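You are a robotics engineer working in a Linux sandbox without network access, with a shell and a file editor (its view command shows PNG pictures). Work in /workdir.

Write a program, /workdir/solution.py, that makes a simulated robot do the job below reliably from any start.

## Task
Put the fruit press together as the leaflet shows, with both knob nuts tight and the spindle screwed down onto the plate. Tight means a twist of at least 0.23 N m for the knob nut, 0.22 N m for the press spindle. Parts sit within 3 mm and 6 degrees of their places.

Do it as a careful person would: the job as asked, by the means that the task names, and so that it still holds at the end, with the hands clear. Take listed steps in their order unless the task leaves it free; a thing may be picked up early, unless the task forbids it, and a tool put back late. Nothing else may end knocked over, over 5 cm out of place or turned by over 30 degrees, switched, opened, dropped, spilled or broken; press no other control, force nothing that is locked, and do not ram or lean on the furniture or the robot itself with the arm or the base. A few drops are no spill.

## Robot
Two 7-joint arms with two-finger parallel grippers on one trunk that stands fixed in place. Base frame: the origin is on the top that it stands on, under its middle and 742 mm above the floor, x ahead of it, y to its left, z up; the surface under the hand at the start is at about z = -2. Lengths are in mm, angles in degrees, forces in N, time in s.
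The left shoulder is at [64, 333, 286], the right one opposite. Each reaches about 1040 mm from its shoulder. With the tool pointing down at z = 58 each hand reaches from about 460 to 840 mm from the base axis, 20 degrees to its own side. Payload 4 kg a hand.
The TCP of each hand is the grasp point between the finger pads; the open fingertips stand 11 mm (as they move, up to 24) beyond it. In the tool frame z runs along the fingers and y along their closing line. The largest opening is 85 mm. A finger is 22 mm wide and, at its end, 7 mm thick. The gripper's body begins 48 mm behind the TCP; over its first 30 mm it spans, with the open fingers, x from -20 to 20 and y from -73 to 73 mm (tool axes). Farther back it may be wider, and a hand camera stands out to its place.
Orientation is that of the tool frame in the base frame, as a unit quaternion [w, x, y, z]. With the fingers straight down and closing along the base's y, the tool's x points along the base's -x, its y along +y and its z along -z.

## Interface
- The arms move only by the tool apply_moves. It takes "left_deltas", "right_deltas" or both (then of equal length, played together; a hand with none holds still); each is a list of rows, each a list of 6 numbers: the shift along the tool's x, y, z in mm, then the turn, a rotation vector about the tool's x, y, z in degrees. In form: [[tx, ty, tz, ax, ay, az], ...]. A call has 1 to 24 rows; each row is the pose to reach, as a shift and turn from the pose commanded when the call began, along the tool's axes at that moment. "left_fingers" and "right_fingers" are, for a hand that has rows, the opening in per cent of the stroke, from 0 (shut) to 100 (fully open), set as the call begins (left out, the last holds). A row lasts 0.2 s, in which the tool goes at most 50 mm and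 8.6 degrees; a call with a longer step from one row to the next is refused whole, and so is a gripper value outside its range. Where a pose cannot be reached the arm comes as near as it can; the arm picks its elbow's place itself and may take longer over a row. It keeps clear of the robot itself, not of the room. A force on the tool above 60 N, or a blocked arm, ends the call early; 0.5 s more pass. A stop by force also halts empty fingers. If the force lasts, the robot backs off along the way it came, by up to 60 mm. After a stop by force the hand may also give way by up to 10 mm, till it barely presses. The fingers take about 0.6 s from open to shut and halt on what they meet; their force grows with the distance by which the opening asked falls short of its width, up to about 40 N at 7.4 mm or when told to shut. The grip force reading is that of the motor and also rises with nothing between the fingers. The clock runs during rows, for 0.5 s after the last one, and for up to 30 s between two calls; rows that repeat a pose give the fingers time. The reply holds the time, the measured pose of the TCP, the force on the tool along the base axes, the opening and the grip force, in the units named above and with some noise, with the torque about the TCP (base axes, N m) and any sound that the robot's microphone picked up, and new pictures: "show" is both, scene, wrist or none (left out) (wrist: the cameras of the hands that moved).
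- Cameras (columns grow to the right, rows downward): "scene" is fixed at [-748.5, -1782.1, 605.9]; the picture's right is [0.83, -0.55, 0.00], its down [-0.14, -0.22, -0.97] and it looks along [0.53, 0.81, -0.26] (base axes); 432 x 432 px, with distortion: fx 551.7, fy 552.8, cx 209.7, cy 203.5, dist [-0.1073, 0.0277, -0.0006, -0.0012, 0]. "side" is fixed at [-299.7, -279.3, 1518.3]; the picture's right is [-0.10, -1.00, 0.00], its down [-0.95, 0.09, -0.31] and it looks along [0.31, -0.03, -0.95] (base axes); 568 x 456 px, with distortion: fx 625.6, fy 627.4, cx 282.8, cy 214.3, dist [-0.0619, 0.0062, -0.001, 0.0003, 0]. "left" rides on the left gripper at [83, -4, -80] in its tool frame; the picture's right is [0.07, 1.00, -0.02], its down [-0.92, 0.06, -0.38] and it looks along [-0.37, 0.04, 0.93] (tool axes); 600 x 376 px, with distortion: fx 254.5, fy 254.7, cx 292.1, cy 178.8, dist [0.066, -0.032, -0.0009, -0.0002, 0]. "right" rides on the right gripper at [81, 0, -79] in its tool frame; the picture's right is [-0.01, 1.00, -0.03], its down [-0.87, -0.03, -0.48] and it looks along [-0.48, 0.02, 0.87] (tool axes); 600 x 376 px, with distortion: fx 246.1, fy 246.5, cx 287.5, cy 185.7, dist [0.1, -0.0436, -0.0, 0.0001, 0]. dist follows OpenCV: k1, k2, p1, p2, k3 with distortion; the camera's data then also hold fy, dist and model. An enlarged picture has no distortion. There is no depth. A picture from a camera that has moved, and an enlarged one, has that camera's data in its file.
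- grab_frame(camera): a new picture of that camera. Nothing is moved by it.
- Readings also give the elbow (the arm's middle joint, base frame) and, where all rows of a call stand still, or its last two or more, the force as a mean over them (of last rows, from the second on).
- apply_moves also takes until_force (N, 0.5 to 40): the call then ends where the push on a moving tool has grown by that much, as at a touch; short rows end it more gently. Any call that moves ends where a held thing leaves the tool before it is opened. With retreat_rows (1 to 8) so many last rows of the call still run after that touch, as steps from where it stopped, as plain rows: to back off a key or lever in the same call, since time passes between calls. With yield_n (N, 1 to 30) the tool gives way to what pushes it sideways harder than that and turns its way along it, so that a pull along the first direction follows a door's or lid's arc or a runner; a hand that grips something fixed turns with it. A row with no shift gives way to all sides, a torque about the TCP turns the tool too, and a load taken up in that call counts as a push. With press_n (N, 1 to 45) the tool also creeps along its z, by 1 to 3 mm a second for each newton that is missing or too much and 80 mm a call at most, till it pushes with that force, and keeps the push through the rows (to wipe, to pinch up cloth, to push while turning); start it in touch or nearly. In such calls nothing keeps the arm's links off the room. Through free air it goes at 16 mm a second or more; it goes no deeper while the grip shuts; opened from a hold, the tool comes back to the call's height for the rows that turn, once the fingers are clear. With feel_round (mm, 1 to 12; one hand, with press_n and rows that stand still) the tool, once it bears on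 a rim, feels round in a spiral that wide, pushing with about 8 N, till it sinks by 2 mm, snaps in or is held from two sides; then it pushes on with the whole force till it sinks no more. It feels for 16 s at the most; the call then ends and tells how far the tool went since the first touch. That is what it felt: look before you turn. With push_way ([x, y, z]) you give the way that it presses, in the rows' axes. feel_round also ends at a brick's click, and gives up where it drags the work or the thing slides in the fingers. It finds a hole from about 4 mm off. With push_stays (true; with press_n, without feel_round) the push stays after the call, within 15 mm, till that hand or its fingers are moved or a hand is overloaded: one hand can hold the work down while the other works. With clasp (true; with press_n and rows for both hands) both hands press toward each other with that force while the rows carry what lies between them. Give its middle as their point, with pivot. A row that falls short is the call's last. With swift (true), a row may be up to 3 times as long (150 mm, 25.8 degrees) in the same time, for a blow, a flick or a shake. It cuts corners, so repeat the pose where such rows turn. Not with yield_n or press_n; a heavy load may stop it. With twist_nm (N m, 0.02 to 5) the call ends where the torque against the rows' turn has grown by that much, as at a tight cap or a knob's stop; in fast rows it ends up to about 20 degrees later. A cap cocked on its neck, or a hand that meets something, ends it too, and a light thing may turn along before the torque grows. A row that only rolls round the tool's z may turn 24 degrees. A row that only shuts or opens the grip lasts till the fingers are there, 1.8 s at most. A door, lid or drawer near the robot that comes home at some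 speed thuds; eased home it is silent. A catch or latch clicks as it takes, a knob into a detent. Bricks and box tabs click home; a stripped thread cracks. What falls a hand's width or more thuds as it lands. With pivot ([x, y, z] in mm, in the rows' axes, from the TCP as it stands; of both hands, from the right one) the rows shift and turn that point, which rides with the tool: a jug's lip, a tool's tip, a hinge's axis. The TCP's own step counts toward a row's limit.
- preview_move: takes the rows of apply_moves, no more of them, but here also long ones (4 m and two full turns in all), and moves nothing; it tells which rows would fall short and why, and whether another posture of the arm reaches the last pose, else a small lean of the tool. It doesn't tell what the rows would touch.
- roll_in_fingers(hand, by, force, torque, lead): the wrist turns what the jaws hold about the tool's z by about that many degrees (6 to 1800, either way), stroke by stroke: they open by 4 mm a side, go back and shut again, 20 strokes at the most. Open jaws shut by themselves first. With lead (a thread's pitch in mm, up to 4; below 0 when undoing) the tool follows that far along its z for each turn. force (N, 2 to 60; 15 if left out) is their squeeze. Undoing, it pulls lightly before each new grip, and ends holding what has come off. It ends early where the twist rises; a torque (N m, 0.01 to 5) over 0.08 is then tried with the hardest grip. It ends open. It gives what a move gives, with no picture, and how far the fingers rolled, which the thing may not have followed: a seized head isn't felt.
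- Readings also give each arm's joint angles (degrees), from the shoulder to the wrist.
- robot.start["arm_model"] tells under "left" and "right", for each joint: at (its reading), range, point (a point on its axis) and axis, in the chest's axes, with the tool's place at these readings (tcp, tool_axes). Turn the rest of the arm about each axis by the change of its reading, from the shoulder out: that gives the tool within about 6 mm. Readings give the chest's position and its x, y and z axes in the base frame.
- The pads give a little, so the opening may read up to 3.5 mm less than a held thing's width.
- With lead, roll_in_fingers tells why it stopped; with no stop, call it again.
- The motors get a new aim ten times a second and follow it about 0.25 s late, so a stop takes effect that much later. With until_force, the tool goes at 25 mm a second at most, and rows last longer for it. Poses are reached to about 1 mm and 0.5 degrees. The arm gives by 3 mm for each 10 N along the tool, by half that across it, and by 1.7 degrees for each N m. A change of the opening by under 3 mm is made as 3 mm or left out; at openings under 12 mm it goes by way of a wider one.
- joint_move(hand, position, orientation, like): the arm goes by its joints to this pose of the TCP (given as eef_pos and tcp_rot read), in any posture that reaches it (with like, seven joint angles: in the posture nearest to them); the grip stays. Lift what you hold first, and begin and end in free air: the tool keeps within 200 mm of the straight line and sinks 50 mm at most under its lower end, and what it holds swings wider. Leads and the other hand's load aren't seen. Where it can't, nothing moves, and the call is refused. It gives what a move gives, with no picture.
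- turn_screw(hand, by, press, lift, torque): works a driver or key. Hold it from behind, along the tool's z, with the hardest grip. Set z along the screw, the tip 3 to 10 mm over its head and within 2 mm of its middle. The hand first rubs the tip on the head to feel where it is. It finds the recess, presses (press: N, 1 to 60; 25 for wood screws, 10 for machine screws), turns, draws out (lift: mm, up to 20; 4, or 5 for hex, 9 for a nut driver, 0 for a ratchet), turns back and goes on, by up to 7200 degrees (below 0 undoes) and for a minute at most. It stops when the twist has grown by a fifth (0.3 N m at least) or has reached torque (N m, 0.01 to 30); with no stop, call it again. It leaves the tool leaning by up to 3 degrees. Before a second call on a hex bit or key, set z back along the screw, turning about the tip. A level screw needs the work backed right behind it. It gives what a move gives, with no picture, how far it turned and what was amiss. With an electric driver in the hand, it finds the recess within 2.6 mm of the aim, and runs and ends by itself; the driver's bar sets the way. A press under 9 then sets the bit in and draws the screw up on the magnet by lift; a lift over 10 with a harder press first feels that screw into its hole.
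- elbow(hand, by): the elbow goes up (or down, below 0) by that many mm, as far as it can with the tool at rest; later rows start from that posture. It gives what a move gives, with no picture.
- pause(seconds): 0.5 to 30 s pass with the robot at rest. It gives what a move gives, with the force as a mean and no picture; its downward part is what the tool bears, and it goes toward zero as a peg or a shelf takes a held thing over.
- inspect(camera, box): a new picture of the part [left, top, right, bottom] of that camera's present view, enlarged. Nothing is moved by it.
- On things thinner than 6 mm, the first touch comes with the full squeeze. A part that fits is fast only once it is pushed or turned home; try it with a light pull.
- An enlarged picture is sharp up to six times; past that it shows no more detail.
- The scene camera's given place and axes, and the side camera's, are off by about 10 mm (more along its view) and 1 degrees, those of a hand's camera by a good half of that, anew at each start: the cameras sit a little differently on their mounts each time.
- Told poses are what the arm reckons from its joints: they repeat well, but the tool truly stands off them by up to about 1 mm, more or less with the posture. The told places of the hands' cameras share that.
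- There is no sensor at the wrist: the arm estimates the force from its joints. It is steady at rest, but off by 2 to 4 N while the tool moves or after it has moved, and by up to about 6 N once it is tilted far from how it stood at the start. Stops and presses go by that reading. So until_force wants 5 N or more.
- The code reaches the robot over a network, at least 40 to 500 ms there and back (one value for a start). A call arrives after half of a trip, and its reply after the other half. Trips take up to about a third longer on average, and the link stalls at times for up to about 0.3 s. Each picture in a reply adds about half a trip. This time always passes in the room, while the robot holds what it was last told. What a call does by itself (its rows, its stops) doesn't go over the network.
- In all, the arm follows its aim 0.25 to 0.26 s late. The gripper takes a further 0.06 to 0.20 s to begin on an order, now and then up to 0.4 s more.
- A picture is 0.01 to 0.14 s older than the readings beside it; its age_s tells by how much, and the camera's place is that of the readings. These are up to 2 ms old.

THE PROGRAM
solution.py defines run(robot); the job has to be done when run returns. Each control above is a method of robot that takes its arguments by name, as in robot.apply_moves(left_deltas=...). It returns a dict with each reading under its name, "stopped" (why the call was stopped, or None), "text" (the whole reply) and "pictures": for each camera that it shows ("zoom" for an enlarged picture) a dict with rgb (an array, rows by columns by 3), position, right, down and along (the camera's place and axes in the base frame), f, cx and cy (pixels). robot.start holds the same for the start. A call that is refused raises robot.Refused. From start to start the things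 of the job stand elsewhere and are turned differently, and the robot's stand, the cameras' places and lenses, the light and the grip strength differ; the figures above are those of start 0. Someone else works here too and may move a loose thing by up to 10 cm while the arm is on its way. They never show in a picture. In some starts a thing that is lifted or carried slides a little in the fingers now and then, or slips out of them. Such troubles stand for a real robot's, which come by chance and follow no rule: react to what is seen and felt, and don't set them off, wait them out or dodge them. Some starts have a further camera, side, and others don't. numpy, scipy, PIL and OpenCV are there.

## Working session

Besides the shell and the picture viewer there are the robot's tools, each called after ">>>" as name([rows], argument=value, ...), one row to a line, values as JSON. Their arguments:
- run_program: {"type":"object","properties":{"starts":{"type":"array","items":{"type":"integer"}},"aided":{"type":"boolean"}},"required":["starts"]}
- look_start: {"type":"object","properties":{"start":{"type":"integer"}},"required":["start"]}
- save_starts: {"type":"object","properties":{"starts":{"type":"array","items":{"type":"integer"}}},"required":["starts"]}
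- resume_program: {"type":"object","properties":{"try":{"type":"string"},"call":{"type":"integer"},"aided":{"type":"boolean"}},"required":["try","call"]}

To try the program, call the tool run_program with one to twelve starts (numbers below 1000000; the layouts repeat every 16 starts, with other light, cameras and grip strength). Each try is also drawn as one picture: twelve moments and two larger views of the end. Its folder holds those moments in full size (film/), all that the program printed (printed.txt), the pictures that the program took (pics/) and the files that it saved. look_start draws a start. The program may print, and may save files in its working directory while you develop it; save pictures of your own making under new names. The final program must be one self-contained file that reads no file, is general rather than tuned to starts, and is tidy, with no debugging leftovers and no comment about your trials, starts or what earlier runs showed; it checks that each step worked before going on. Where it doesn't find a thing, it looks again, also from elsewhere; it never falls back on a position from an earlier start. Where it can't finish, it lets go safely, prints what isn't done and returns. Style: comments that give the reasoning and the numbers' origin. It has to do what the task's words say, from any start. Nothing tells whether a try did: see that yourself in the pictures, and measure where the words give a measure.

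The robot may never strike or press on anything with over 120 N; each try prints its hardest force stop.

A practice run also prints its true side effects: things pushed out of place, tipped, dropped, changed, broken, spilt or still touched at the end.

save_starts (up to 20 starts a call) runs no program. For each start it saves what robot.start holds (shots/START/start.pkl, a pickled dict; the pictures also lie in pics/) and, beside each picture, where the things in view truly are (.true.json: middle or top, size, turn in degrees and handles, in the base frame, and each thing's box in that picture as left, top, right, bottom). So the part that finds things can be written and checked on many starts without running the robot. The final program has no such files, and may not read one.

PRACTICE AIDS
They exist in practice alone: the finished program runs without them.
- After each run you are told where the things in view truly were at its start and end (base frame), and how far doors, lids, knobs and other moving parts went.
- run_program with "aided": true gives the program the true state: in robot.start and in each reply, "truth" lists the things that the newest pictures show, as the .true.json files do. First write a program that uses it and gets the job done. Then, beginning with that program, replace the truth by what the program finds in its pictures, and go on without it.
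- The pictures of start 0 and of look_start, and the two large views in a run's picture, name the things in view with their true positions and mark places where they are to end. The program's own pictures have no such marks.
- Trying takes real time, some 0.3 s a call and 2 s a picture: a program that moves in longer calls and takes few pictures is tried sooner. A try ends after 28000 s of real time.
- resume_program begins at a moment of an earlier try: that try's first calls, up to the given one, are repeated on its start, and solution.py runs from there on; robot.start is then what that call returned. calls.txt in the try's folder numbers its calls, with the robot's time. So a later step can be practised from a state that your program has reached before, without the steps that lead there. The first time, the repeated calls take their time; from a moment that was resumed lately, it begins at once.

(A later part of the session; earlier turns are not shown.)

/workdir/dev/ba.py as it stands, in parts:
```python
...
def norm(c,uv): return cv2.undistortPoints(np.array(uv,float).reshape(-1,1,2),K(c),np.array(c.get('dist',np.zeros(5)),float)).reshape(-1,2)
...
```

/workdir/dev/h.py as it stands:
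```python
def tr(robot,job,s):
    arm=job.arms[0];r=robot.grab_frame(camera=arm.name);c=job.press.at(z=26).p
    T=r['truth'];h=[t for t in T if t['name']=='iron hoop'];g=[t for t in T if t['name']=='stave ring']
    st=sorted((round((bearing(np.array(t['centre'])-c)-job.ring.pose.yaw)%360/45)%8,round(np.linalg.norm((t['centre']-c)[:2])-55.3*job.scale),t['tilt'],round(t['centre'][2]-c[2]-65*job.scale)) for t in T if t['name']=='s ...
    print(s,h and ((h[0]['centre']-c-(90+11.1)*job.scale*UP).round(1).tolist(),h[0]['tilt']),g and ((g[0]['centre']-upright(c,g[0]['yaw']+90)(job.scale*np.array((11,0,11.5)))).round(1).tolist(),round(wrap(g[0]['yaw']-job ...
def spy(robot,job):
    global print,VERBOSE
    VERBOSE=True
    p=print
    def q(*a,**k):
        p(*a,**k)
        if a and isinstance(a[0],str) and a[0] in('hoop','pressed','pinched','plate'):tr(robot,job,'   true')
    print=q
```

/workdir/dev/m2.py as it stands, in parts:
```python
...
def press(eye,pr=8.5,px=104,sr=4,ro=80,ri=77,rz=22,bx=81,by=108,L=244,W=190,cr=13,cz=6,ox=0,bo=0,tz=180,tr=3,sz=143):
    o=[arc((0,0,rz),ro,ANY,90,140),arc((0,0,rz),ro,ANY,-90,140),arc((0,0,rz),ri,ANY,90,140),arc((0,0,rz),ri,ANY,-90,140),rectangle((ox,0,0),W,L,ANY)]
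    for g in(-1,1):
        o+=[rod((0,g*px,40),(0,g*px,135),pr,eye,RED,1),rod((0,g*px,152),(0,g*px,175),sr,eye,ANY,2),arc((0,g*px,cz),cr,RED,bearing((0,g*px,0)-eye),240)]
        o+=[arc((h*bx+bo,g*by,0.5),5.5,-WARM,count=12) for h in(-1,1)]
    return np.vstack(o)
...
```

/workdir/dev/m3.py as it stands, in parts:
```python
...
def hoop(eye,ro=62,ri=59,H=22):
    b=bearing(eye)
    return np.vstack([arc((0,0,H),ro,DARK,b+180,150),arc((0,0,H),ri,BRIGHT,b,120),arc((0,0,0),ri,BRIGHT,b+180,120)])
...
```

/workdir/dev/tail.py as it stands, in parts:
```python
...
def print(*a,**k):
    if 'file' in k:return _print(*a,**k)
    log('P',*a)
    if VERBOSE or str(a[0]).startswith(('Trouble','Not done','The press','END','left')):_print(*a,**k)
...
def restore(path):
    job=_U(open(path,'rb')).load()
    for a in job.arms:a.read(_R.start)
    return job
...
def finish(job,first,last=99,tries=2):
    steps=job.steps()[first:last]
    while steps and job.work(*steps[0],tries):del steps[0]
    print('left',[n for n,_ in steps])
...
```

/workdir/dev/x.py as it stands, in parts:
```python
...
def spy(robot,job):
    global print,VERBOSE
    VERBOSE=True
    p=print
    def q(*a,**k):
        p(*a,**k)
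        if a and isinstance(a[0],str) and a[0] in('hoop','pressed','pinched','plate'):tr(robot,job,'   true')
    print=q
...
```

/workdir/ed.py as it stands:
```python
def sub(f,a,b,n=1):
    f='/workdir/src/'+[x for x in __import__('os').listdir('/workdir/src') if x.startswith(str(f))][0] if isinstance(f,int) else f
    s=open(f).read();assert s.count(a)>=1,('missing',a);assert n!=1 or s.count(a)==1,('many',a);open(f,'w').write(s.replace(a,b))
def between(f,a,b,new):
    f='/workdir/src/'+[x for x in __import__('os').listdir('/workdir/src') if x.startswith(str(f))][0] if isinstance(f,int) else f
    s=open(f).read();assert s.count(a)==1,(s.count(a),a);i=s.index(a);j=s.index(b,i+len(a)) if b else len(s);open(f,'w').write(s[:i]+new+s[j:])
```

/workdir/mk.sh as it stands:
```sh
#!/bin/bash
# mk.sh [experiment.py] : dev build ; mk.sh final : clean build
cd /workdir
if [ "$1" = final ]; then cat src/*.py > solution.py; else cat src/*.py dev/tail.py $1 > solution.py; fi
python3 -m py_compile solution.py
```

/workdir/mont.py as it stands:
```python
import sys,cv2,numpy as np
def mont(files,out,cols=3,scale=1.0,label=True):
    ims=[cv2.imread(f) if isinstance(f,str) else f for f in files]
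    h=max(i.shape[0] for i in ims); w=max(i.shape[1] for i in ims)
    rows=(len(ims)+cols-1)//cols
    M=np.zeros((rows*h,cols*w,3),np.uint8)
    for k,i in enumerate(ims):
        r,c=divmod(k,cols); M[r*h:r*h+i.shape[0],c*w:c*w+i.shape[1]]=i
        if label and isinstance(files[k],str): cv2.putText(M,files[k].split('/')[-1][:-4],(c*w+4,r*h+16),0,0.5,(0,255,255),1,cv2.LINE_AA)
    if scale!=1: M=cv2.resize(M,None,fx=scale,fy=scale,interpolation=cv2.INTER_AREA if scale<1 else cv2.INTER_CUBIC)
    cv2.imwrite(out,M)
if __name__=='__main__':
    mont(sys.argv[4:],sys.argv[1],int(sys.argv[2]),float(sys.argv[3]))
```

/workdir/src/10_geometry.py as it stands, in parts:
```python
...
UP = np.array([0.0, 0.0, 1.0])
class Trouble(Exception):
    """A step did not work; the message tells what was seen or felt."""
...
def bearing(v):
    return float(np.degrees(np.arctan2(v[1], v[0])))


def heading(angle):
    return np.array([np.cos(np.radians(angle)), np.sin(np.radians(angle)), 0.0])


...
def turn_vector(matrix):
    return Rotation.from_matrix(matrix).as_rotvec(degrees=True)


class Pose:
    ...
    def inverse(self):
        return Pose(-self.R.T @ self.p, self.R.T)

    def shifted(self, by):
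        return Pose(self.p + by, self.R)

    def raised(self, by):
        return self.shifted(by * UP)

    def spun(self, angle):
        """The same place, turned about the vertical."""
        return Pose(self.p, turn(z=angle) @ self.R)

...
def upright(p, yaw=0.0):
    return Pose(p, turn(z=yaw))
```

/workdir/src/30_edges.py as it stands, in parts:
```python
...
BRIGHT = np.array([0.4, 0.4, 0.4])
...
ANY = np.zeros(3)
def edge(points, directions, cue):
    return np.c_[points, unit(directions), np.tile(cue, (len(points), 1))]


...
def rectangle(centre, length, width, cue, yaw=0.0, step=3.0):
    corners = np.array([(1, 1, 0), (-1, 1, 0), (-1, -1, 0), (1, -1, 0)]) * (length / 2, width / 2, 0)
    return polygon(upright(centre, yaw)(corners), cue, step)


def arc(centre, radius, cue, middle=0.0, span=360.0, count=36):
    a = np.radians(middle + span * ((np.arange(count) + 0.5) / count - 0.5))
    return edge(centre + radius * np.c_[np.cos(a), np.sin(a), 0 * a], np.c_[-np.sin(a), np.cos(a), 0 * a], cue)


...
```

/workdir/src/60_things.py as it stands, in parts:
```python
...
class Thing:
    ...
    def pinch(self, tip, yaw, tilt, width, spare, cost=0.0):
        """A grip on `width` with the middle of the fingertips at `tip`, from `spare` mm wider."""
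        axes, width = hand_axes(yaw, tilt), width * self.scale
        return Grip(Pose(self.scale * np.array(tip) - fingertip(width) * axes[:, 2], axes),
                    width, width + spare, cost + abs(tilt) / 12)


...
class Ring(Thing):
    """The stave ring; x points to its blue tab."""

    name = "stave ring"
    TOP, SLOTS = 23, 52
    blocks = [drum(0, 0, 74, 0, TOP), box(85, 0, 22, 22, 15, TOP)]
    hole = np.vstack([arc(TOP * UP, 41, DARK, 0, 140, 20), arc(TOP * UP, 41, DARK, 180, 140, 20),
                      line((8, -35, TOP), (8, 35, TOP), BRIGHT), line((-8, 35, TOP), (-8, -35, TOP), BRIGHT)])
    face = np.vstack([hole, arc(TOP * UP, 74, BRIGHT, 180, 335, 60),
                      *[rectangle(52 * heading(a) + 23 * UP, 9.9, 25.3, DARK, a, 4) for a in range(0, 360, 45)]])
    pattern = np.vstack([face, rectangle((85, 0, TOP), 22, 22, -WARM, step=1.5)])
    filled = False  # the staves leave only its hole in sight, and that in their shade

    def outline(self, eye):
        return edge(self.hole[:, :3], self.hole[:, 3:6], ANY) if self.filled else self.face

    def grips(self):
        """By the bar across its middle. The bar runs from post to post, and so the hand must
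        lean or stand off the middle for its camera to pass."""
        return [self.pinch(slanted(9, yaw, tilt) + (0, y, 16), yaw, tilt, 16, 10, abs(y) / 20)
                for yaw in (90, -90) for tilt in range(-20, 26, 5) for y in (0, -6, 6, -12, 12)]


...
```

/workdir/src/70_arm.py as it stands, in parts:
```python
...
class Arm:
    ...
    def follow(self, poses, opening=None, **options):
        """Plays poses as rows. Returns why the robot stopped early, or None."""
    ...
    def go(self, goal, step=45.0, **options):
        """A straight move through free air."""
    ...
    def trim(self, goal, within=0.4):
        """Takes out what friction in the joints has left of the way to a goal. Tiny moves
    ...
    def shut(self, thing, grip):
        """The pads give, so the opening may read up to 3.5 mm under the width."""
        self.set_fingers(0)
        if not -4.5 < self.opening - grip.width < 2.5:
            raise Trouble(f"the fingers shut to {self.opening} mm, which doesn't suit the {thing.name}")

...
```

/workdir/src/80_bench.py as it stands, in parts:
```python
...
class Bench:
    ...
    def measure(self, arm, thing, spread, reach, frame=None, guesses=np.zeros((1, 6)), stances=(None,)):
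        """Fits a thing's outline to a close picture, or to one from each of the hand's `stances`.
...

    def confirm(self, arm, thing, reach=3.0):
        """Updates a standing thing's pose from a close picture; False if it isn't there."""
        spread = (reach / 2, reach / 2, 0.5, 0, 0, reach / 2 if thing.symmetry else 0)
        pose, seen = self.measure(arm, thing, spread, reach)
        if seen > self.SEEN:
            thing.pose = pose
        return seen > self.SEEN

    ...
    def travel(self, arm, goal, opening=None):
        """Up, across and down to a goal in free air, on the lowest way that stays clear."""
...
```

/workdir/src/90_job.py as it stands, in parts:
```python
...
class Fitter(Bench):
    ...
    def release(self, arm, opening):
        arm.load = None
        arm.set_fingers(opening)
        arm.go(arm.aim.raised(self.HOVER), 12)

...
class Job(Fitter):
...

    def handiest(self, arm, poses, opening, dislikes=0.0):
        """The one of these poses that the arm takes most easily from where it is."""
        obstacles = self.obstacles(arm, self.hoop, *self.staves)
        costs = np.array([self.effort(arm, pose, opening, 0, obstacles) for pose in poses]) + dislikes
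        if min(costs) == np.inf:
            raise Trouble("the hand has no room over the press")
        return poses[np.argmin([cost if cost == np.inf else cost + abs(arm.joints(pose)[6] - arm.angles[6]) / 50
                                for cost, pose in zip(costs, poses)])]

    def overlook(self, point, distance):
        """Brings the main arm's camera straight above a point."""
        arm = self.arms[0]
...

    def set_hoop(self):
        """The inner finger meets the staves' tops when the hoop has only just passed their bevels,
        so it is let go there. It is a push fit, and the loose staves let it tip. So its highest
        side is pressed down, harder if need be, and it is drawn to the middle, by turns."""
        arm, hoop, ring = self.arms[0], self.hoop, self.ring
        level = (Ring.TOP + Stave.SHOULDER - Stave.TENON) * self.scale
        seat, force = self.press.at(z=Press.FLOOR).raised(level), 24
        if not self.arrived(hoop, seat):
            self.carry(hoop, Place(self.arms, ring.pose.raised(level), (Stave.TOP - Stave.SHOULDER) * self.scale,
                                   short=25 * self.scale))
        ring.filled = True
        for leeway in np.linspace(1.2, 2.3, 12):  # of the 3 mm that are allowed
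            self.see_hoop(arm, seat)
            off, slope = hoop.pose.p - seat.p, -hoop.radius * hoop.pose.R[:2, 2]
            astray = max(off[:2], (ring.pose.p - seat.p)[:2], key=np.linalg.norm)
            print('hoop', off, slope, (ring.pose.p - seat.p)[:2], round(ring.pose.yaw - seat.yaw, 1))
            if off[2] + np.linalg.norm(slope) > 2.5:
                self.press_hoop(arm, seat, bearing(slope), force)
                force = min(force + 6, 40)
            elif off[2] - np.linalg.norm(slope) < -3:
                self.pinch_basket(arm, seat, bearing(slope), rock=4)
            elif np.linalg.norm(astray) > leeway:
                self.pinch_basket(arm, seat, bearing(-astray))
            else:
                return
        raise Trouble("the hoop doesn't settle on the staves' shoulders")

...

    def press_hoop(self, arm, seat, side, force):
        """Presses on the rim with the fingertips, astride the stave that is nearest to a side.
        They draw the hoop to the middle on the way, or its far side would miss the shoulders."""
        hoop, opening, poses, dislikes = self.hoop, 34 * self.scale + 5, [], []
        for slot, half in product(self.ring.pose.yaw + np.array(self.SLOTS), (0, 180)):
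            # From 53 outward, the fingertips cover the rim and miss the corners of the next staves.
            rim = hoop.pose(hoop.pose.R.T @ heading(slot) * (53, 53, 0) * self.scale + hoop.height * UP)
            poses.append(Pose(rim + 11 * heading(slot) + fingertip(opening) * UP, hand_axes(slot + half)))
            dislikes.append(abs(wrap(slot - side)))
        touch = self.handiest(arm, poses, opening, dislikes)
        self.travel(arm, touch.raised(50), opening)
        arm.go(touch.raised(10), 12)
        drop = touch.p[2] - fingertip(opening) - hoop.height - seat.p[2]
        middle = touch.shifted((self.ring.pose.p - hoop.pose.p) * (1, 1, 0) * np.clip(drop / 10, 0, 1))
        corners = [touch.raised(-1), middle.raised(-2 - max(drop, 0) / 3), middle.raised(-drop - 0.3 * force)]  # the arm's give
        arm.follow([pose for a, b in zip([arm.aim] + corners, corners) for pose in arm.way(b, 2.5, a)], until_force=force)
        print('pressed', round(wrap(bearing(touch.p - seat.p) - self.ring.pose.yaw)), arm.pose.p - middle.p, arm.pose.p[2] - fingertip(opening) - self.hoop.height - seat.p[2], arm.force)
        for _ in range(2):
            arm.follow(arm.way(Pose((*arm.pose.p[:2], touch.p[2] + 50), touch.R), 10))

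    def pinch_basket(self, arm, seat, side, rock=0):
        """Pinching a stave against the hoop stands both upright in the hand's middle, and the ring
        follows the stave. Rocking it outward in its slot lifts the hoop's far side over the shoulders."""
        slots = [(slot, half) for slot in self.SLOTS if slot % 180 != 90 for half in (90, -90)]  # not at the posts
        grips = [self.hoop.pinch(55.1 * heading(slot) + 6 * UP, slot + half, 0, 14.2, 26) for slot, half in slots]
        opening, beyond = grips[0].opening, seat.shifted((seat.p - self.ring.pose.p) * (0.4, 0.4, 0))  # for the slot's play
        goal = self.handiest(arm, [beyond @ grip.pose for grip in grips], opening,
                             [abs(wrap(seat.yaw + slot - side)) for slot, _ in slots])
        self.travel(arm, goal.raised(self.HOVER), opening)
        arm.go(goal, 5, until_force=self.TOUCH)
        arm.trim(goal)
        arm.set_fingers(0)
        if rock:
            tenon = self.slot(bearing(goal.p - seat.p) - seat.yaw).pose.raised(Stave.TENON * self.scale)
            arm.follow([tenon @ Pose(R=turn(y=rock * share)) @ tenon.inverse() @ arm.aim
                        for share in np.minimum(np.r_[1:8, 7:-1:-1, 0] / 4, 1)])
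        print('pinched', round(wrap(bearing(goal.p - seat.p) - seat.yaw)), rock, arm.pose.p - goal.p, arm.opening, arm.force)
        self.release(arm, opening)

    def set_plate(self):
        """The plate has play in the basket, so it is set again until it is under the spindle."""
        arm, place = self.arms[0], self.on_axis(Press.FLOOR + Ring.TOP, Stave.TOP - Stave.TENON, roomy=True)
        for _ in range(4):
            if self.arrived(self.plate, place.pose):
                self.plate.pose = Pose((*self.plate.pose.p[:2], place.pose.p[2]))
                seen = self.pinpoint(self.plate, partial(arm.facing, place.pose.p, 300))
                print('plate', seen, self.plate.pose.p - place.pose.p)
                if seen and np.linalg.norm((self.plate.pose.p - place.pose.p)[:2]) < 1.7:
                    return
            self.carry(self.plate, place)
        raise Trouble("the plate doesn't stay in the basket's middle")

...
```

```bash
cd /workdir && grep -E "fit 1(1[3-9]|2[0-9]|3[0-2]) " runs/049_start8/log.txt | sed -E 's/ +/ /g; s/ at .*TRUE-fit//' ; python3 mont.py v/a.png 3 0.75 runs/049_start8/f{118,119,129,130,131,132}.jpg
```

```text
[329 709s] fit 113 stave ring 0.57 86 x [-1.57 0.04 0.11 0. 0. 0.13] [-1.0, -1.3, 0.3] tilt 0
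[335 716s] fit 116 iron hoop 0.57 89 x [-1.21 0.94 10.05 -0.14 3.72 0. ] [-0.8, -0.5, 0.3] tilt 4
[344 738s] fit 117 stave ring 0.46 86 x [ 3.18 0.17 0.04 0. 0. -1.78] [-0.2, -1.5, 0.3] tilt 0
[350 745s] fit 120 iron hoop 0.42 74 x [ 6.71 -3.16 -13.15 8.42 -1.44 0. ] [0.7, -3.1, 1.1] tilt 16
[361 776s] fit 121 stave ring 0.79 86 x [ 0.38 -0.65 0.04 0. 0. 0.45] [-0.6, -1.0, 0.2] tilt 0
[367 784s] fit 124 iron hoop 0.64 89 x [ 4.8 -5.67 -13.89 6.05 2.91 0. ] [-1.1, -1.5, 1.0] tilt 8
[376 802s] fit 125 stave ring 0.66 86 x [ 0.03 -0.25 -0.01 0. 0. 0.79] [-0.6, -0.9, 0.3] tilt 0
[382 810s] fit 128 iron hoop 0.85 89 x [ 2.71 -4.87 -19.67 0.16 -5.04 0. ] [-1.2, -0.8, 1.1] tilt 4
[391 828s] fit 129 stave ring 0.66 86 x [-0.56 0.73 -0.03 0. 0. -0.35] [0.0, -1.5, 0.3] tilt 0
[397 835s] fit 132 iron hoop 0.84 75 x [ -0.54 5.39 -10.62 0.52 0.35 0. ] [-0.1, -2.0, 0.9] tilt 0
```

View /workdir/v/a.png

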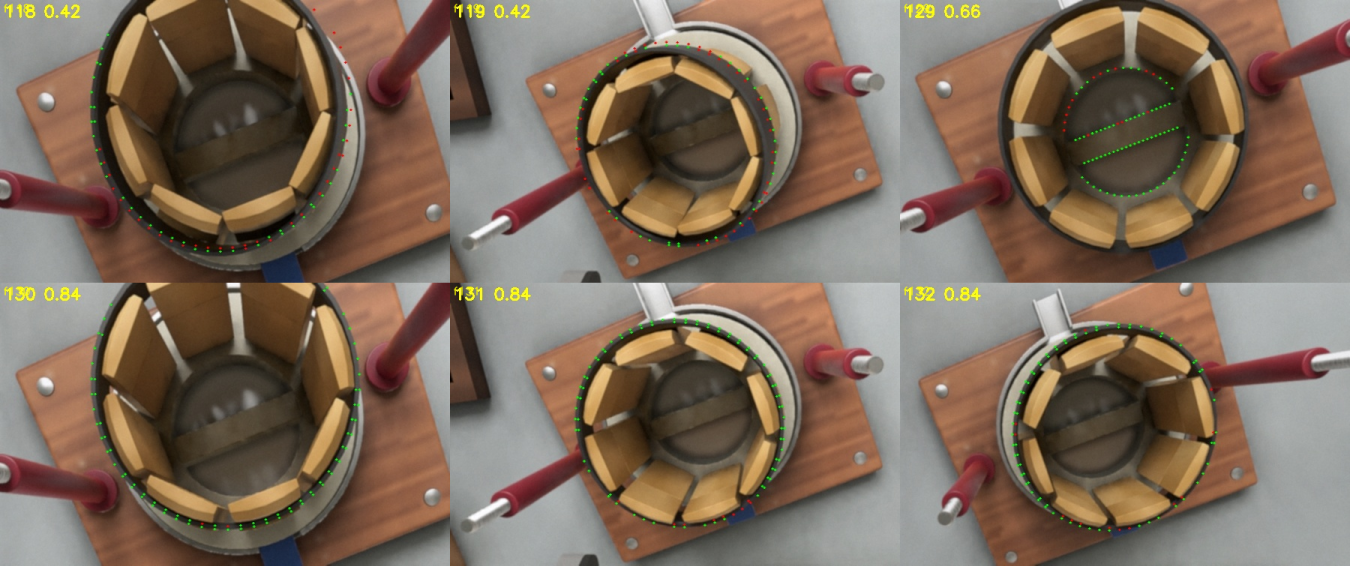

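```bash
cd /workdir && cat > /tmp/e.py <<'EOF'
import sys;sys.path.insert(0,'/workdir')
from ed import *
between(60,'''    filled = False  #''','''    def grips(self):
        """By the bar''','''    filled = False  # the staves hide its slots, and shade its hole

    def outline(self, eye):
        if not self.filled:
            return self.face
        tab = rectangle((85, 0, self.TOP), 22, 22, ANY, step=1.5)
        return np.vstack([edge(self.hole[:, :3], self.hole[:, 3:6], ANY), arc(self.TOP * UP, 74, BRIGHT, 180, 335, 90),
                          tab[tab[:, 0] > 76]])

''')
between(90,'        for leeway in np.linspace(','    def press_hoop(','''        for leeway in np.linspace(1.0, 2.0, 14):  # of the 3 mm that are allowed
            self.see_basket(arm, seat)
            height, slope = hoop.pose.p[2] - seat.p[2], -hoop.radius * hoop.pose.R[:2, 2]
            astray = (hoop.pose.p - ring.pose.p)[:2]
            print('hoop', hoop.pose.p - seat.p, slope, (ring.pose.p - seat.p)[:2], round(ring.pose.yaw - seat.yaw, 1))
            if height + np.linalg.norm(slope) > 2.5:
                self.press_hoop(arm, seat, bearing(slope), force)
                force = min(force + 6, 40)
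            elif height - np.linalg.norm(slope) < -3:
                self.pinch_basket(arm, seat, bearing(slope), rock=4)
            elif np.linalg.norm(astray) > leeway + 0.3:
                self.pinch_basket(arm, seat, bearing(-astray))
            elif max(np.linalg.norm((ring.pose(slot) - seat(slot))[:2]) for slot in slots) > leeway:
                self.centre_basket(arm)
            else:
                return
        raise Trouble("the hoop doesn't settle on the staves' shoulders")

    def see_basket(self, arm, seat):
        """The hoop's tilt takes views from all round, and so does what shows of the ring."""
        self.overlook(seat.p, 270)
        self.hoop.pose, stances = seat, [arm.aim.shifted(55 * heading(seat.yaw + a)) for a in (0, 120, 240)]
        guesses = [(*(aside * heading(a))[:2], z, *(tip * heading(a + 90))) for z in (-3, 8, 19)
                   for aside, tip, a in [(0, 0, 0), *product([6], (2, 12), self.SLOTS)]]
        pose, seen = self.measure(arm, self.hoop, (3, 3, 6, 5, 5, 0), 6, seat, np.array(guesses), stances)
        if seen < self.SEEN:
            raise Trouble("the hoop isn't seen round the staves")
        self.hoop.pose = pose
        if not self.confirm(arm, self.ring, 4, stances[::-1]):
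            raise Trouble("the ring isn't seen under the staves")

''')
sub(90,'''        ring.filled = True
''','''        ring.filled, slots = True, [Ring.SLOTS * self.scale * heading(angle) for angle in self.SLOTS]
''')
sub(80,"def confirm(self, arm, thing, reach=3.0):","def confirm(self, arm, thing, reach=3.0, stances=(None,)):")
sub(80,"pose, seen = self.measure(arm, thing, spread, reach)\n","pose, seen = self.measure(arm, thing, spread, reach, stances=stances)\n")
sub(90,'''        opening, beyond = grips[0].opening, seat.shifted((seat.p - self.ring.pose.p) * (0.4, 0.4, 0))  # for the slot's play
        goal = self.handiest(arm, [beyond @ grip.pose for grip in grips], opening,
''','''        opening, middle = grips[0].opening, upright((*self.ring.pose.p[:2], seat.p[2]), self.ring.pose.yaw)
        goal = self.handiest(arm, [middle @ grip.pose for grip in grips], opening,
''')
sub(90,'''        """Pinching a stave against the hoop stands both upright in the hand's middle, and the ring
        follows the stave. Rocking it outward in its slot lifts the hoop's far side over the shoulders."""''','''        """Pinching a stave against the hoop stands both upright in the hand's middle.
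        Rocking it outward in its slot lifts the hoop's far side over the shoulders."""''')
sub(90,'''    def set_plate(self):''','''    def centre_basket(self, arm):
        """The ring has more play in the pan than is allowed, so it is slid to the middle by its tab."""
        ring = self.ring
        grips = [ring.pinch((94, 0, 13), 0, tilt, 22, 14) for tilt in range(-20, 21, 10)]
        poses = [ring.pose @ grip.pose for grip in grips]
        goal = self.handiest(arm, poses, grips[0].opening, [grip.cost for grip in grips])
        self.travel(arm, goal.raised(self.HOVER), grips[0].opening)
        arm.go(goal, 5, until_force=self.TOUCH)
        arm.trim(goal)
        arm.shut(ring, grips[0])
        print('pinched', 'tab', arm.pose.p - goal.p, arm.opening, arm.force)
        middle = arm.pose.inverse()(ring.pose.p)
        goal = upright((*self.press.pose.p[:2], ring.pose.p[2]), self.press.pose.yaw) @ ring.pose.inverse() @ arm.pose
        for _ in range(6):  # joints and ring stick, so the aim is moved on by what is still missing
            miss, skew = goal.p - arm.pose.p, turn_vector(goal.R @ arm.pose.R.T)[2]
            if max(np.linalg.norm(miss[:2]), np.linalg.norm((goal(middle) - arm.pose(middle))[:2])) < 0.3:
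                break
            arm.follow([arm.aim.shifted(0.7 * miss).spun(0.7 * skew)] * 2)
            print('pinched', 'moved', goal.p - arm.pose.p, turn_vector(goal.R @ arm.pose.R.T)[2].round(2), arm.force)
        self.release(arm, grips[0].opening)

    def set_plate(self):''')
sub(90,'''    def handiest(self, arm, poses, opening, dislikes=0.0):
        """The one of these poses that the arm takes most easily from where it is."""
        obstacles = self.obstacles(arm, self.hoop, *self.staves)
''','''    def handiest(self, arm, poses, opening, dislikes=0.0, touched=None):
        """The one of these poses that the arm takes most easily from where it is."""
        obstacles = self.obstacles(arm, *(touched or [self.hoop, *self.staves]))
''')
sub(90,"[grip.cost for grip in grips])\n","[grip.cost for grip in grips], [ring])\n")
EOF
python3 /tmp/e.py; grep CHECKPOINT runs/049_start8/log.txt | sed -n 11,12p; cat dev/h.py > dev/x.py; cat >> dev/x.py <<'EOF'
def main(robot):
    job=restore('/workdir/runs/049_start8/ck_plate.pkl');arm=job.arms[0];arm.aim=arm.pose
    spy(robot,job)
    finish(job,10,11,1)
EOF
./mk.sh dev/x.py
```

```text
[301 655s] CHECKPOINT hoop 301
[397 835s] CHECKPOINT plate 397
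```

>>> resume_program(try="049_start8", call=397, aided=true)

```text
start 8: the program ran to its end; ended at 976 s after 106 calls; force stops 0; side effects: none; picture: runs/050_start8/film.png
truly, at the start (base frame, mm): stave ring middle [322.0, 58.0, 3.0], turned -86.0 degrees; stave middle [230.0, -349.0, 51.0], turned 84.0 degrees; stave middle [225.0, -395.0, 51.0], turned 84.0 degrees; stave middle [221.0, -441.0, 51.0], turned 80.0 degrees; stave middle [216.0, -487.0, 51.0], turned 84.0 degrees; stave middle [288.0, -355.0, 51.0], turned -96.0 degrees; stave middle [283.0, -401.0, 51.0], turned -96.0 degrees; stave middle [278.0, -447.0, 51.0], turned -96.0 degrees; stave middle [274.0, -493.0, 51.0], turned -96.0 degrees; iron hoop middle [414.0, -638.0, 3.0], turned -47.0 degrees; pressing plate middle [336.0, 247.0, 40.0], turned -30.0 degrees; cross beam middle [108.0, 28.0, 7.0], turned -80.0 degrees; knob nut middle [214.0, 224.0, 1.0], turned -53.0 degrees; knob nut middle [301.0, 355.0, 1.0], turned -95.0 degrees; press spindle middle [409.0, -445.0, 42.0], turned 148.0 degrees; leaflet middle [613.0, -226.0, 126.0], turned -97.0 degrees
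truly, at the end (base frame, mm): stave ring middle [365.0, -158.0, 27.0], turned -82.0 degrees; stave middle [349.0, -109.0, 76.0], turned 7.0 degrees; stave middle [406.0, -153.0, 76.0], turned -82.0 degrees; stave middle [305.0, -166.0, 76.0], turned 98.0 degrees; stave middle [362.0, -210.0, 76.0], turned -172.0 degrees; stave middle [396.0, -191.0, 76.0], turned -127.0 degrees; stave middle [324.0, -200.0, 76.0], turned 143.0 degrees; stave middle [386.0, -119.0, 76.0], turned -37.0 degrees; stave middle [315.0, -128.0, 76.0], turned 52.0 degrees; iron hoop middle [355.0, -160.0, 110.0], turned 16.0 degrees; pressing plate middle [336.0, 247.0, 40.0], turned -30.0 degrees; cross beam middle [108.0, 28.0, 7.0], turned -80.0 degrees; knob nut middle [214.0, 224.0, 1.0], turned -53.0 degrees; knob nut middle [301.0, 355.0, 1.0], turned -95.0 degrees; press spindle middle [409.0, -445.0, 42.0], turned 148.0 degrees; leaflet middle [613.0, -226.0, 126.0], turned -97.0 degrees
hoop [-0.48 -0.58 -0.58] [0.13 0.59] [1.21 0.63] -0.9
   true ([-0.5, -2.8, 0.3], 0) ([1.4, -0.8, -0.1], -1.9) 8 
pinched 44 0 [-0.26 -0.47  0.42] 12.0 [-2.2  1.3  0.5]
   true ([0.5, -0.8, 0.3], 0) ([1.4, -0.8, -0.1], -1.9) 8 
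hoop [ 1.62  0.17 -0.34] [-0.4   0.28] [2.13 0.68] -1.2
   true ([0.5, -0.8, 0.3], 0) ([1.4, -0.8, -0.1], -1.9) 8 
pinched tab [ 0.08  0.11 -0.07] 22.0 [-1.3  2.1 -0.3]
   true ([0.5, -0.8, 0.3], 0) ([1.4, -0.0, -0.1], -0.9) 8 
pinched moved [-0.66  0.39  0.1 ] 0.38 [-0.5  1.6 -1.7]
   true ([-1.5, -0.8, 0.3], 0) ([-0.5, -1.2, -0.1], 0.1) 8 
pinched moved [-0.66  0.59  0.2 ] 0.27 [-0.7  2.2 -0.1]
   true ([-1.5, -1.8, 0.3], 0) ([-0.5, -1.2, -0.1], 0.1) 8 
pinched moved [ 0.34 -0.01  0.2 ] -0.19 [-0.7  0.9 -1.4]
   true ([-1.5, -1.8, 0.3], 0) ([-0.5, -1.2, -0.1], 0.1) 8 
pinched moved [ 0.34 -0.01  0.3 ] -0.31 [-2.2  3.7  1.4]
   true ([-1.5, -1.8, 0.3], 0) ([-0.5, -1.2, -0.1], 0.1) 8 
pinched moved [ 0.24 -0.41  0.1 ] 0.15 [-2.2  2.9 -2.9]
   true ([-1.5, -0.8, 0.3], 0) ([-0.5, -0.2, -0.1], 0.1) 8 
pinched moved [-0.16 -0.51 -0.3 ] 0.15 [-2.   3.1 -3.4]
   true ([-1.5, -0.8, 0.3], 0) ([-0.5, -0.2, -0.1], 0.1) 8 
hoop [-0.45  0.41 -0.48] [ 0.26 -0.08] [0.09 0.75] 0.6
   true ([-0.5, -0.8, 0.3], 0) ([-0.5, -0.2, -0.1], 0.1) 8 
pinched tab [-0.11  0.17 -0.21] 22.0 [-0.3  3.8  1.9]
   true ([-0.5, -0.8, 0.3], 0) ([-0.5, -0.2, -0.1], 0.1) 8 
pinched moved [-0.45  0.15  0.4 ] -0.48 [1.8 1.5 0.1]
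   true ([-0.5, -1.8, 0.3], 0) ([-0.5, -1.2, -0.1], 0.1) 8 
pinched moved [ 0.55 -0.65 -0.4 ] 0.09 [-0.6  3.4 -2.1]
   true ([-1.5, -0.8, 0.3], 0) ([-0.5, -0.2, -0.1], 0.1) 8 
pinched moved [-0.05  0.05  0.  ] 0.21 [-1.2  4.  -1.7]
   true ([-1.5, -0.8, 0.3], 0) ([-0.6, -0.0, -0.1], -0.9) 8 
hoop [-0.81 -0.07 -0.64] [-0.31 -0.05] [-0.19  0.65] 0.6
   true ([-0.5, -0.8, 0.3], 0) ([-0.5, -0.2, -0.1], 0.1) 8 
left []
END ring:0.6/0 stave8:1.2/0 hoop:1.0/0 plate:409.2/0 beam:347.0/0 nut2:457.7/0 spindle:320.5/0
```

```bash
cd /workdir && ls runs | tail -3 && python3 - <<'EOF'
import sys;sys.path.insert(0,'/workdir')
from ed import *
sub(90,"            print('pinched', 'moved', goal.p - arm.pose.p, turn_vector(goal.R @ arm.pose.R.T)[2].round(2), arm.force)\n","")
EOF
./mk.sh && grep -c "def main" solution.py
```

```text
049_start8
049_start9
050_start8
0
```

>>> run_program(starts=[7,10,11,13,14,15,2], aided=true)

```text
start 7: the program ran to its end; ended at 1807 s after 903 calls; force stops 0; side effects: none; picture: runs/051_start7/film.png
truly, at the start (base frame, mm): stave ring middle [352.0, 54.0, 9.0], turned -104.0 degrees; stave middle [177.0, -310.0, 58.0], turned 141.0 degrees; stave middle [214.0, -340.0, 58.0], turned 141.0 degrees; stave middle [251.0, -370.0, 58.0], turned 141.0 degrees; stave middle [287.0, -400.0, 58.0], turned 141.0 degrees; stave middle [214.0, -264.0, 58.0], turned -39.0 degrees; stave middle [251.0, -294.0, 58.0], turned -39.0 degrees; stave middle [288.0, -324.0, 58.0], turned -39.0 degrees; stave middle [325.0, -353.0, 58.0], turned -39.0 degrees; iron hoop middle [323.0, -559.0, 9.0], turned -64.0 degrees; pressing plate middle [318.0, 266.0, 47.0], turned -96.0 degrees; cross beam middle [126.0, -34.0, 13.0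], turned -69.0 degrees; knob nut middle [136.0, 201.0, 7.0], turned -50.0 degrees; knob nut middle [188.0, 212.0, 7.0], turned -121.0 degrees; press spindle middle [441.0, -430.0, 49.0], turned -33.0 degrees; leaflet middle [633.0, -95.0, 136.0], turned -79.0 degrees
truly, at the end (base frame, mm): stave ring middle [395.0, -156.0, 34.0], turned -80.0 degrees; stave middle [394.0, -209.0, 83.0], turned -170.0 degrees; stave middle [437.0, -149.0, 83.0], turned -80.0 degrees; stave middle [428.0, -188.0, 83.0], turned -125.0 degrees; stave middle [355.0, -200.0, 83.0], turned 145.0 degrees; stave middle [333.0, -166.0, 84.0], turned 100.0 degrees; stave middle [415.0, -115.0, 83.0], turned -36.0 degrees; stave middle [343.0, -127.0, 83.0], turned 55.0 degrees; stave middle [376.0, -106.0, 83.0], turned 9.0 degrees; iron hoop middle [386.0, -157.0, 119.0], turned 9.0 degrees; pressing plate middle [385.0, -157.0, 93.0], turned -126.0 degrees; cross beam middle [385.0, -157.0, 173.0], turned -81.0 degrees; knob nut middle [368.0, -61.0, 189.0], turned 33.0 degrees; knob nut middle [401.0, -254.0, 189.0], turned -53.0 degrees; press spindle middle [385.0, -157.0, 188.0], turned 21.0 degrees; leaflet middle [633.0, -95.0, 136.0], turned -79.0 degrees
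The press is put together and tight.
END ring:1.0/0 stave8:2.1/0 hoop:2.3/0 plate:1.5/0 beam:1.4/0 nut2:0.9/0 spindle:1.4/0

start 10: the program ran to its end; ended at 1965 s after 1041 calls; force stops 0; side effects: none; picture: runs/051_start10/film.png
truly, at the start (base frame, mm): stave ring middle [293.0, 86.0, 2.0], turned -84.0 degrees; stave middle [179.0, -367.0, 50.0], turned 101.0 degrees; stave middle [188.0, -413.0, 50.0], turned 101.0 degrees; stave middle [197.0, -459.0, 50.0], turned 101.0 degrees; stave middle [206.0, -505.0, 50.0], turned 101.0 degrees; stave middle [237.0, -356.0, 50.0], turned -82.0 degrees; stave middle [245.0, -402.0, 50.0], turned -79.0 degrees; stave middle [254.0, -448.0, 50.0], turned -79.0 degrees; stave middle [263.0, -494.0, 50.0], turned -79.0 degrees; iron hoop middle [474.0, -624.0, 1.0], turned -103.0 degrees; pressing plate middle [478.0, -325.0, 39.0], turned -67.0 degrees; cross beam middle [120.0, -21.0, 6.0], turned -96.0 degrees; knob nut middle [162.0, 224.0, -1.0], turned -103.0 degrees; knob nut middle [74.0, 185.0, -1.0], turned -109.0 degrees; press spindle middle [313.0, 264.0, 41.0], turned -52.0 degrees; leaflet middle [604.0, 14.0, 119.0], turned -91.0 degrees
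truly, at the end (base frame, mm): stave ring middle [365.0, -143.0, 26.0], turned -79.0 degrees; stave middle [365.0, -196.0, 75.0], turned -168.0 degrees; stave middle [406.0, -136.0, 75.0], turned -79.0 degrees; stave middle [398.0, -174.0, 75.0], turned -125.0 degrees; stave middle [326.0, -188.0, 75.0], turned 145.0 degrees; stave middle [304.0, -155.0, 75.0], turned 100.0 degrees; stave middle [384.0, -103.0, 75.0], turned -35.0 degrees; stave middle [313.0, -116.0, 75.0], turned 55.0 degrees; stave middle [346.0, -94.0, 75.0], turned 10.0 degrees; iron hoop middle [354.0, -145.0, 110.0], turned -32.0 degrees; pressing plate middle [356.0, -144.0, 85.0], turned -36.0 degrees; cross beam middle [356.0, -145.0, 163.0], turned -79.0 degrees; knob nut middle [373.0, -240.0, 179.0], turned 48.0 degrees; knob nut middle [338.0, -50.0, 179.0], turned 71.0 degrees; press spindle middle [356.0, -145.0, 178.0], turned 66.0 degrees; leaflet middle [604.0, 14.0, 119.0], turned -91.0 degrees
Trouble with the stave ring: the stave ring slipped out of the fingers
Trouble with stave 4: the stave had to be looked for
Trouble with the beam: the cross beam had to be looked for
The press is put together and tight.
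END ring:0.9/0 stave8:1.0/1 hoop:1.8/1 plate:1.3/0 beam:0.5/0 nut2:0.6/0 spindle:0.5/0

start 11: the program ran to its end; ended at 752 s after 435 calls; force stops 0; side effects: none; picture: runs/051_start11/film.png
truly, at the start (base frame, mm): stave ring middle [232.0, -472.0, 5.0], turned -61.0 degrees; stave middle [191.0, -167.0, 53.0], turned 102.0 degrees; stave middle [200.0, -212.0, 53.0], turned 102.0 degrees; stave middle [209.0, -257.0, 53.0], turned 102.0 degrees; stave middle [219.0, -303.0, 53.0], turned 102.0 degrees; stave middle [247.0, -155.0, 53.0], turned -78.0 degrees; stave middle [257.0, -200.0, 53.0], turned -78.0 degrees; stave middle [266.0, -246.0, 53.0], turned -78.0 degrees; stave middle [276.0, -291.0, 53.0], turned -78.0 degrees; iron hoop middle [411.0, 219.0, 4.0], turned -39.0 degrees; pressing plate middle [364.0, 338.0, 42.0], turned -100.0 degrees; cross beam middle [127.0, 122.0, 9.0], turned -77.0 degrees; knob nut middle [167.0, 274.0, 2.0], turned -90.0 degrees; knob nut middle [111.0, 403.0, 2.0], turned -98.0 degrees; press spindle middle [437.0, -336.0, 44.0], turned 177.0 degrees; leaflet middle [602.0, -152.0, 130.0], turned -83.0 degrees
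truly, at the end (base frame, mm): stave ring middle [370.0, -56.0, 29.0], turned -80.0 degrees; stave middle [369.0, -108.0, 78.0], turned -170.0 degrees; stave middle [310.0, -66.0, 78.0], turned 99.0 degrees; stave middle [331.0, -100.0, 78.0], turned 144.0 degrees; stave middle [351.0, -8.0, 78.0], turned 9.0 degrees; stave middle [402.0, -88.0, 78.0], turned -124.0 degrees; stave middle [411.0, -50.0, 78.0], turned -80.0 degrees; stave middle [318.0, -29.0, 78.0], turned 55.0 degrees; stave middle [390.0, -17.0, 78.0], turned -36.0 degrees; iron hoop middle [359.0, -58.0, 112.0], turned -52.0 degrees; pressing plate middle [364.0, 338.0, 42.0], turned -100.0 degrees; cross beam middle [127.0, 122.0, 9.0], turned -77.0 degrees; knob nut middle [167.0, 274.0, 2.0], turned -90.0 degrees; knob nut middle [111.0, 403.0, 2.0], turned -98.0 degrees; press spindle middle [437.0, -336.0, 44.0], turned 177.0 degrees; leaflet middle [602.0, -152.0, 130.0], turned -83.0 degrees
Trouble with the hoop: the hand has no room over the press
Trouble with the hoop: the hand has no room over the press
Trouble with the hoop: the hand has no room over the press
Not done: the hoop, the plate, the beam, knob nut 1, knob nut 2, the spindle
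END ring:1.7/0 stave8:1.8/0 hoop:2.4/0 plate:399.3/0 beam:334.4/0 nut2:470.7/0 spindle:317.9/0

start 13: the program ran to its end; ended at 298 s after 120 calls; force stops 0; side effects: none; picture: runs/051_start13/film.png
truly, at the start (base frame, mm): stave ring middle [611.0, 359.0, 8.0], turned -158.0 degrees; stave middle [151.0, 300.0, 57.0], turned 70.0 degrees; stave middle [135.0, 256.0, 57.0], turned 70.0 degrees; stave middle [119.0, 211.0, 57.0], turned 70.0 degrees; stave middle [103.0, 167.0, 57.0], turned 73.0 degrees; stave middle [206.0, 280.0, 57.0], turned -110.0 degrees; stave middle [190.0, 236.0, 57.0], turned -110.0 degrees; stave middle [174.0, 191.0, 57.0], turned -110.0 degrees; stave middle [158.0, 147.0, 57.0], turned -110.0 degrees; iron hoop middle [116.0, -191.0, 8.0], turned -171.0 degrees; pressing plate middle [679.0, 495.0, 46.0], turned -103.0 degrees; cross beam middle [405.0, 526.0, 12.0], turned -143.0 degrees; knob nut middle [591.0, 575.0, 6.0], turned -139.0 degrees; knob nut middle [582.0, 687.0, 6.0], turned -178.0 degrees; press spindle middle [314.0, 67.0, 48.0], turned -64.0 degrees; spindle block middle [314.0, 67.0, 17.0], turned -166.0 degrees
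truly, at the end (base frame, mm): stave ring middle [432.0, 193.0, 33.0], turned -130.0 degrees; stave middle [151.0, 300.0, 57.0], turned 70.0 degrees; stave middle [135.0, 256.0, 57.0], turned 70.0 degrees; stave middle [463.0, 165.0, 82.0], turned -131.0 degrees; stave middle [103.0, 167.0, 57.0], turned 73.0 degrees; stave middle [206.0, 280.0, 57.0], turned -110.0 degrees; stave middle [190.0, 236.0, 57.0], turned -110.0 degrees; stave middle [174.0, 191.0, 57.0], turned -110.0 degrees; stave middle [158.0, 147.0, 57.0], turned -110.0 degrees; iron hoop middle [116.0, -191.0, 8.0], turned -171.0 degrees; pressing plate middle [679.0, 495.0, 46.0], turned -103.0 degrees; cross beam middle [405.0, 526.0, 12.0], turned -143.0 degrees; knob nut middle [591.0, 575.0, 6.0], turned -139.0 degrees; knob nut middle [582.0, 687.0, 6.0], turned -178.0 degrees; press spindle middle [314.0, 67.0, 48.0], turned -64.0 degrees; stave rack middle [154.0, 224.0, 8.0], turned -110.0 degrees
Trouble with stave 2: the left hand did not arrive (out of reach)
Trouble with stave 2: the left hand did not arrive (out of reach)
Trouble with stave 2: the left hand did not arrive (out of reach)
Not done: stave 2, stave 3, stave 4, stave 5, stave 6, stave 7, stave 8, the hoop, the plate, the beam, knob nut 1, knob nut 2, the spindle
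END ring:2.3/0 stave8:269.6/0 hoop:507.7/0 plate:394.6/0 beam:363.8/0 nut2:462.0/0 spindle:219.4/0

start 14: the program ran to its end; ended at 1680 s after 872 calls; force stops 0; side effects: none; picture: runs/051_start14/film.png
truly, at the start (base frame, mm): stave ring middle [247.0, 12.0, 5.0], turned -63.0 degrees; stave middle [329.0, -418.0, 53.0], turned 111.0 degrees; stave middle [345.0, -461.0, 53.0], turned 111.0 degrees; stave middle [361.0, -504.0, 53.0], turned 111.0 degrees; stave middle [378.0, -548.0, 53.0], turned 111.0 degrees; stave middle [383.0, -397.0, 53.0], turned -69.0 degrees; stave middle [399.0, -440.0, 53.0], turned -69.0 degrees; stave middle [415.0, -484.0, 53.0], turned -69.0 degrees; stave middle [432.0, -527.0, 53.0], turned -69.0 degrees; iron hoop middle [533.0, -665.0, 5.0], turned -76.0 degrees; pressing plate middle [125.0, 178.0, 42.0], turned -58.0 degrees; cross beam middle [126.0, -153.0, 9.0], turned -57.0 degrees; knob nut middle [82.0, 6.0, 3.0], turned -56.0 degrees; knob nut middle [44.0, 166.0, 3.0], turned -82.0 degrees; press spindle middle [531.0, -324.0, 44.0], turned 50.0 degrees; leaflet middle [611.0, -46.0, 137.0], turned -49.0 degrees
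truly, at the end (base frame, mm): stave ring middle [374.0, -191.0, 29.0], turned -55.0 degrees; stave middle [315.0, -188.0, 78.0], turned 80.0 degrees; stave middle [323.0, -226.0, 78.0], turned 124.0 degrees; stave middle [356.0, -247.0, 78.0], turned 170.0 degrees; stave middle [394.0, -239.0, 78.0], turned -145.0 degrees; stave middle [416.0, -205.0, 78.0], turned -99.0 degrees; stave middle [407.0, -168.0, 78.0], turned -57.0 degrees; stave middle [374.0, -146.0, 78.0], turned -11.0 degrees; stave middle [336.0, -155.0, 78.0], turned 35.0 degrees; iron hoop middle [365.0, -196.0, 112.0], turned -22.0 degrees; pressing plate middle [367.0, -197.0, 88.0], turned -103.0 degrees; cross beam middle [365.0, -197.0, 165.0], turned 125.0 degrees; knob nut middle [310.0, -119.0, 181.0], turned 136.0 degrees; knob nut middle [420.0, -275.0, 181.0], turned -74.0 degrees; press spindle middle [365.0, -197.0, 180.0], turned -130.0 degrees; leaflet middle [611.0, -46.0, 137.0], turned -49.0 degrees
The press is put together and tight.
END ring:1.0/0 stave8:1.3/1 hoop:1.2/0 plate:2.1/0 beam:0.2/0 nut2:0.6/0 spindle:0.4/0

start 15: the program ran to its end; ended at 773 s after 411 calls; force stops 0; side effects: none; picture: runs/051_start15/film.png
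truly, at the start (base frame, mm): stave ring middle [332.0, 83.0, 7.0], turned -69.0 degrees; stave middle [261.0, -326.0, 58.0], turned 80.0 degrees; stave middle [257.0, -375.0, 58.0], turned 87.0 degrees; stave middle [252.0, -425.0, 58.0], turned 85.0 degrees; stave middle [248.0, -474.0, 58.0], turned 85.0 degrees; stave middle [323.0, -331.0, 58.0], turned -95.0 degrees; stave middle [318.0, -381.0, 58.0], turned -95.0 degrees; stave middle [314.0, -430.0, 58.0], turned -95.0 degrees; stave middle [310.0, -480.0, 58.0], turned -99.0 degrees; iron hoop middle [459.0, -599.0, 6.0], turned -93.0 degrees; pressing plate middle [440.0, -395.0, 46.0], turned -85.0 degrees; cross beam middle [164.0, 18.0, 11.0], turned -73.0 degrees; knob nut middle [42.0, 185.0, 4.0], turned -73.0 degrees; knob nut middle [211.0, 229.0, 4.0], turned -77.0 degrees; press spindle middle [304.0, 265.0, 49.0], turned 104.0 degrees; leaflet middle [607.0, -147.0, 131.0], turned -74.0 degrees
truly, at the end (base frame, mm): stave ring middle [365.0, -134.0, 32.0], turned -80.0 degrees; stave middle [344.0, -82.0, 84.0], turned 10.0 degrees; stave middle [300.0, -146.0, 84.0], turned 100.0 degrees; stave middle [323.0, -181.0, 84.0], turned 145.0 degrees; stave middle [363.0, -189.0, 84.0], turned -169.0 degrees; stave middle [408.0, -126.0, 84.0], turned -80.0 degrees; stave middle [399.0, -167.0, 84.0], turned -124.0 degrees; stave middle [385.0, -90.0, 84.0], turned -34.0 degrees; stave middle [309.0, -104.0, 85.0], turned 54.0 degrees; iron hoop middle [355.0, -136.0, 122.0], turned -20.0 degrees; pressing plate middle [440.0, -395.0, 46.0], turned -85.0 degrees; cross beam middle [164.0, 18.0, 11.0], turned -73.0 degrees; knob nut middle [42.0, 185.0, 4.0], turned -73.0 degrees; knob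 nut middle [211.0, 229.0, 4.0], turned -77.0 degrees; press spindle middle [304.0, 265.0, 49.0], turned 104.0 degrees; leaflet middle [607.0, -147.0, 131.0], turned -74.0 degrees
Trouble with the hoop: the hand has no room over the press
Trouble with the hoop: the hand has no room over the press
Trouble with the hoop: the hand has no room over the press
Not done: the hoop, the plate, the beam, knob nut 1, knob nut 2, the spindle
END ring:2.0/0 stave8:3.0/1 hoop:2.3/0 plate:275.5/0 beam:296.8/0 nut2:415.0/0 spindle:430.9/0

start 2: the program ran to its end; ended at 1745 s after 852 calls; force stops 0; side effects: none; picture: runs/051_start2/film.png
truly, at the start (base frame, mm): stave ring middle [361.0, 482.0, 10.0], turned -93.0 degrees; stave middle [199.0, 136.0, 59.0], turned 47.0 degrees; stave middle [166.0, 101.0, 59.0], turned 47.0 degrees; stave middle [133.0, 66.0, 59.0], turned 50.0 degrees; stave middle [100.0, 31.0, 59.0], turned 42.0 degrees; stave middle [242.0, 95.0, 59.0], turned -133.0 degrees; stave middle [209.0, 60.0, 59.0], turned -133.0 degrees; stave middle [176.0, 25.0, 59.0], turned -133.0 degrees; stave middle [144.0, -10.0, 59.0], turned -133.0 degrees; iron hoop middle [334.0, -195.0, 9.0], turned -114.0 degrees; pressing plate middle [521.0, 636.0, 48.0], turned -102.0 degrees; cross beam middle [194.0, 442.0, 14.0], turned -97.0 degrees; knob nut middle [238.0, 705.0, 8.0], turned -90.0 degrees; knob nut middle [430.0, 670.0, 8.0], turned -83.0 degrees; press spindle middle [498.0, -45.0, 51.0], turned 33.0 degrees; spindle block middle [498.0, -45.0, 19.0], turned -115.0 degrees
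truly, at the end (base frame, mm): stave ring middle [396.0, 213.0, 35.0], turned -99.0 degrees; stave middle [394.0, 267.0, 85.0], turned -10.0 degrees; stave middle [355.0, 257.0, 85.0], turned 36.0 degrees; stave middle [333.0, 223.0, 85.0], turned 81.0 degrees; stave middle [342.0, 184.0, 85.0], turned 125.0 degrees; stave middle [377.0, 164.0, 85.0], turned 171.0 degrees; stave middle [416.0, 172.0, 85.0], turned -144.0 degrees; stave middle [437.0, 206.0, 85.0], turned -99.0 degrees; stave middle [428.0, 245.0, 85.0], turned -55.0 degrees; iron hoop middle [384.0, 214.0, 121.0], turned -79.0 degrees; pressing plate middle [386.0, 214.0, 95.0], turned -145.0 degrees; cross beam middle [386.0, 214.0, 175.0], turned 81.0 degrees; knob nut middle [370.0, 117.0, 191.0], turned 145.0 degrees; knob nut middle [401.0, 312.0, 191.0], turned -166.0 degrees; press spindle middle [386.0, 214.0, 191.0], turned 138.0 degrees; leaflet middle [709.0, 259.0, 126.0], turned -98.0 degrees
The press is put together and tight.
END ring:1.0/0 stave8:2.4/2 hoop:1.9/0 plate:0.5/0 beam:0.5/0 nut2:0.8/0 spindle:1.2/0
```

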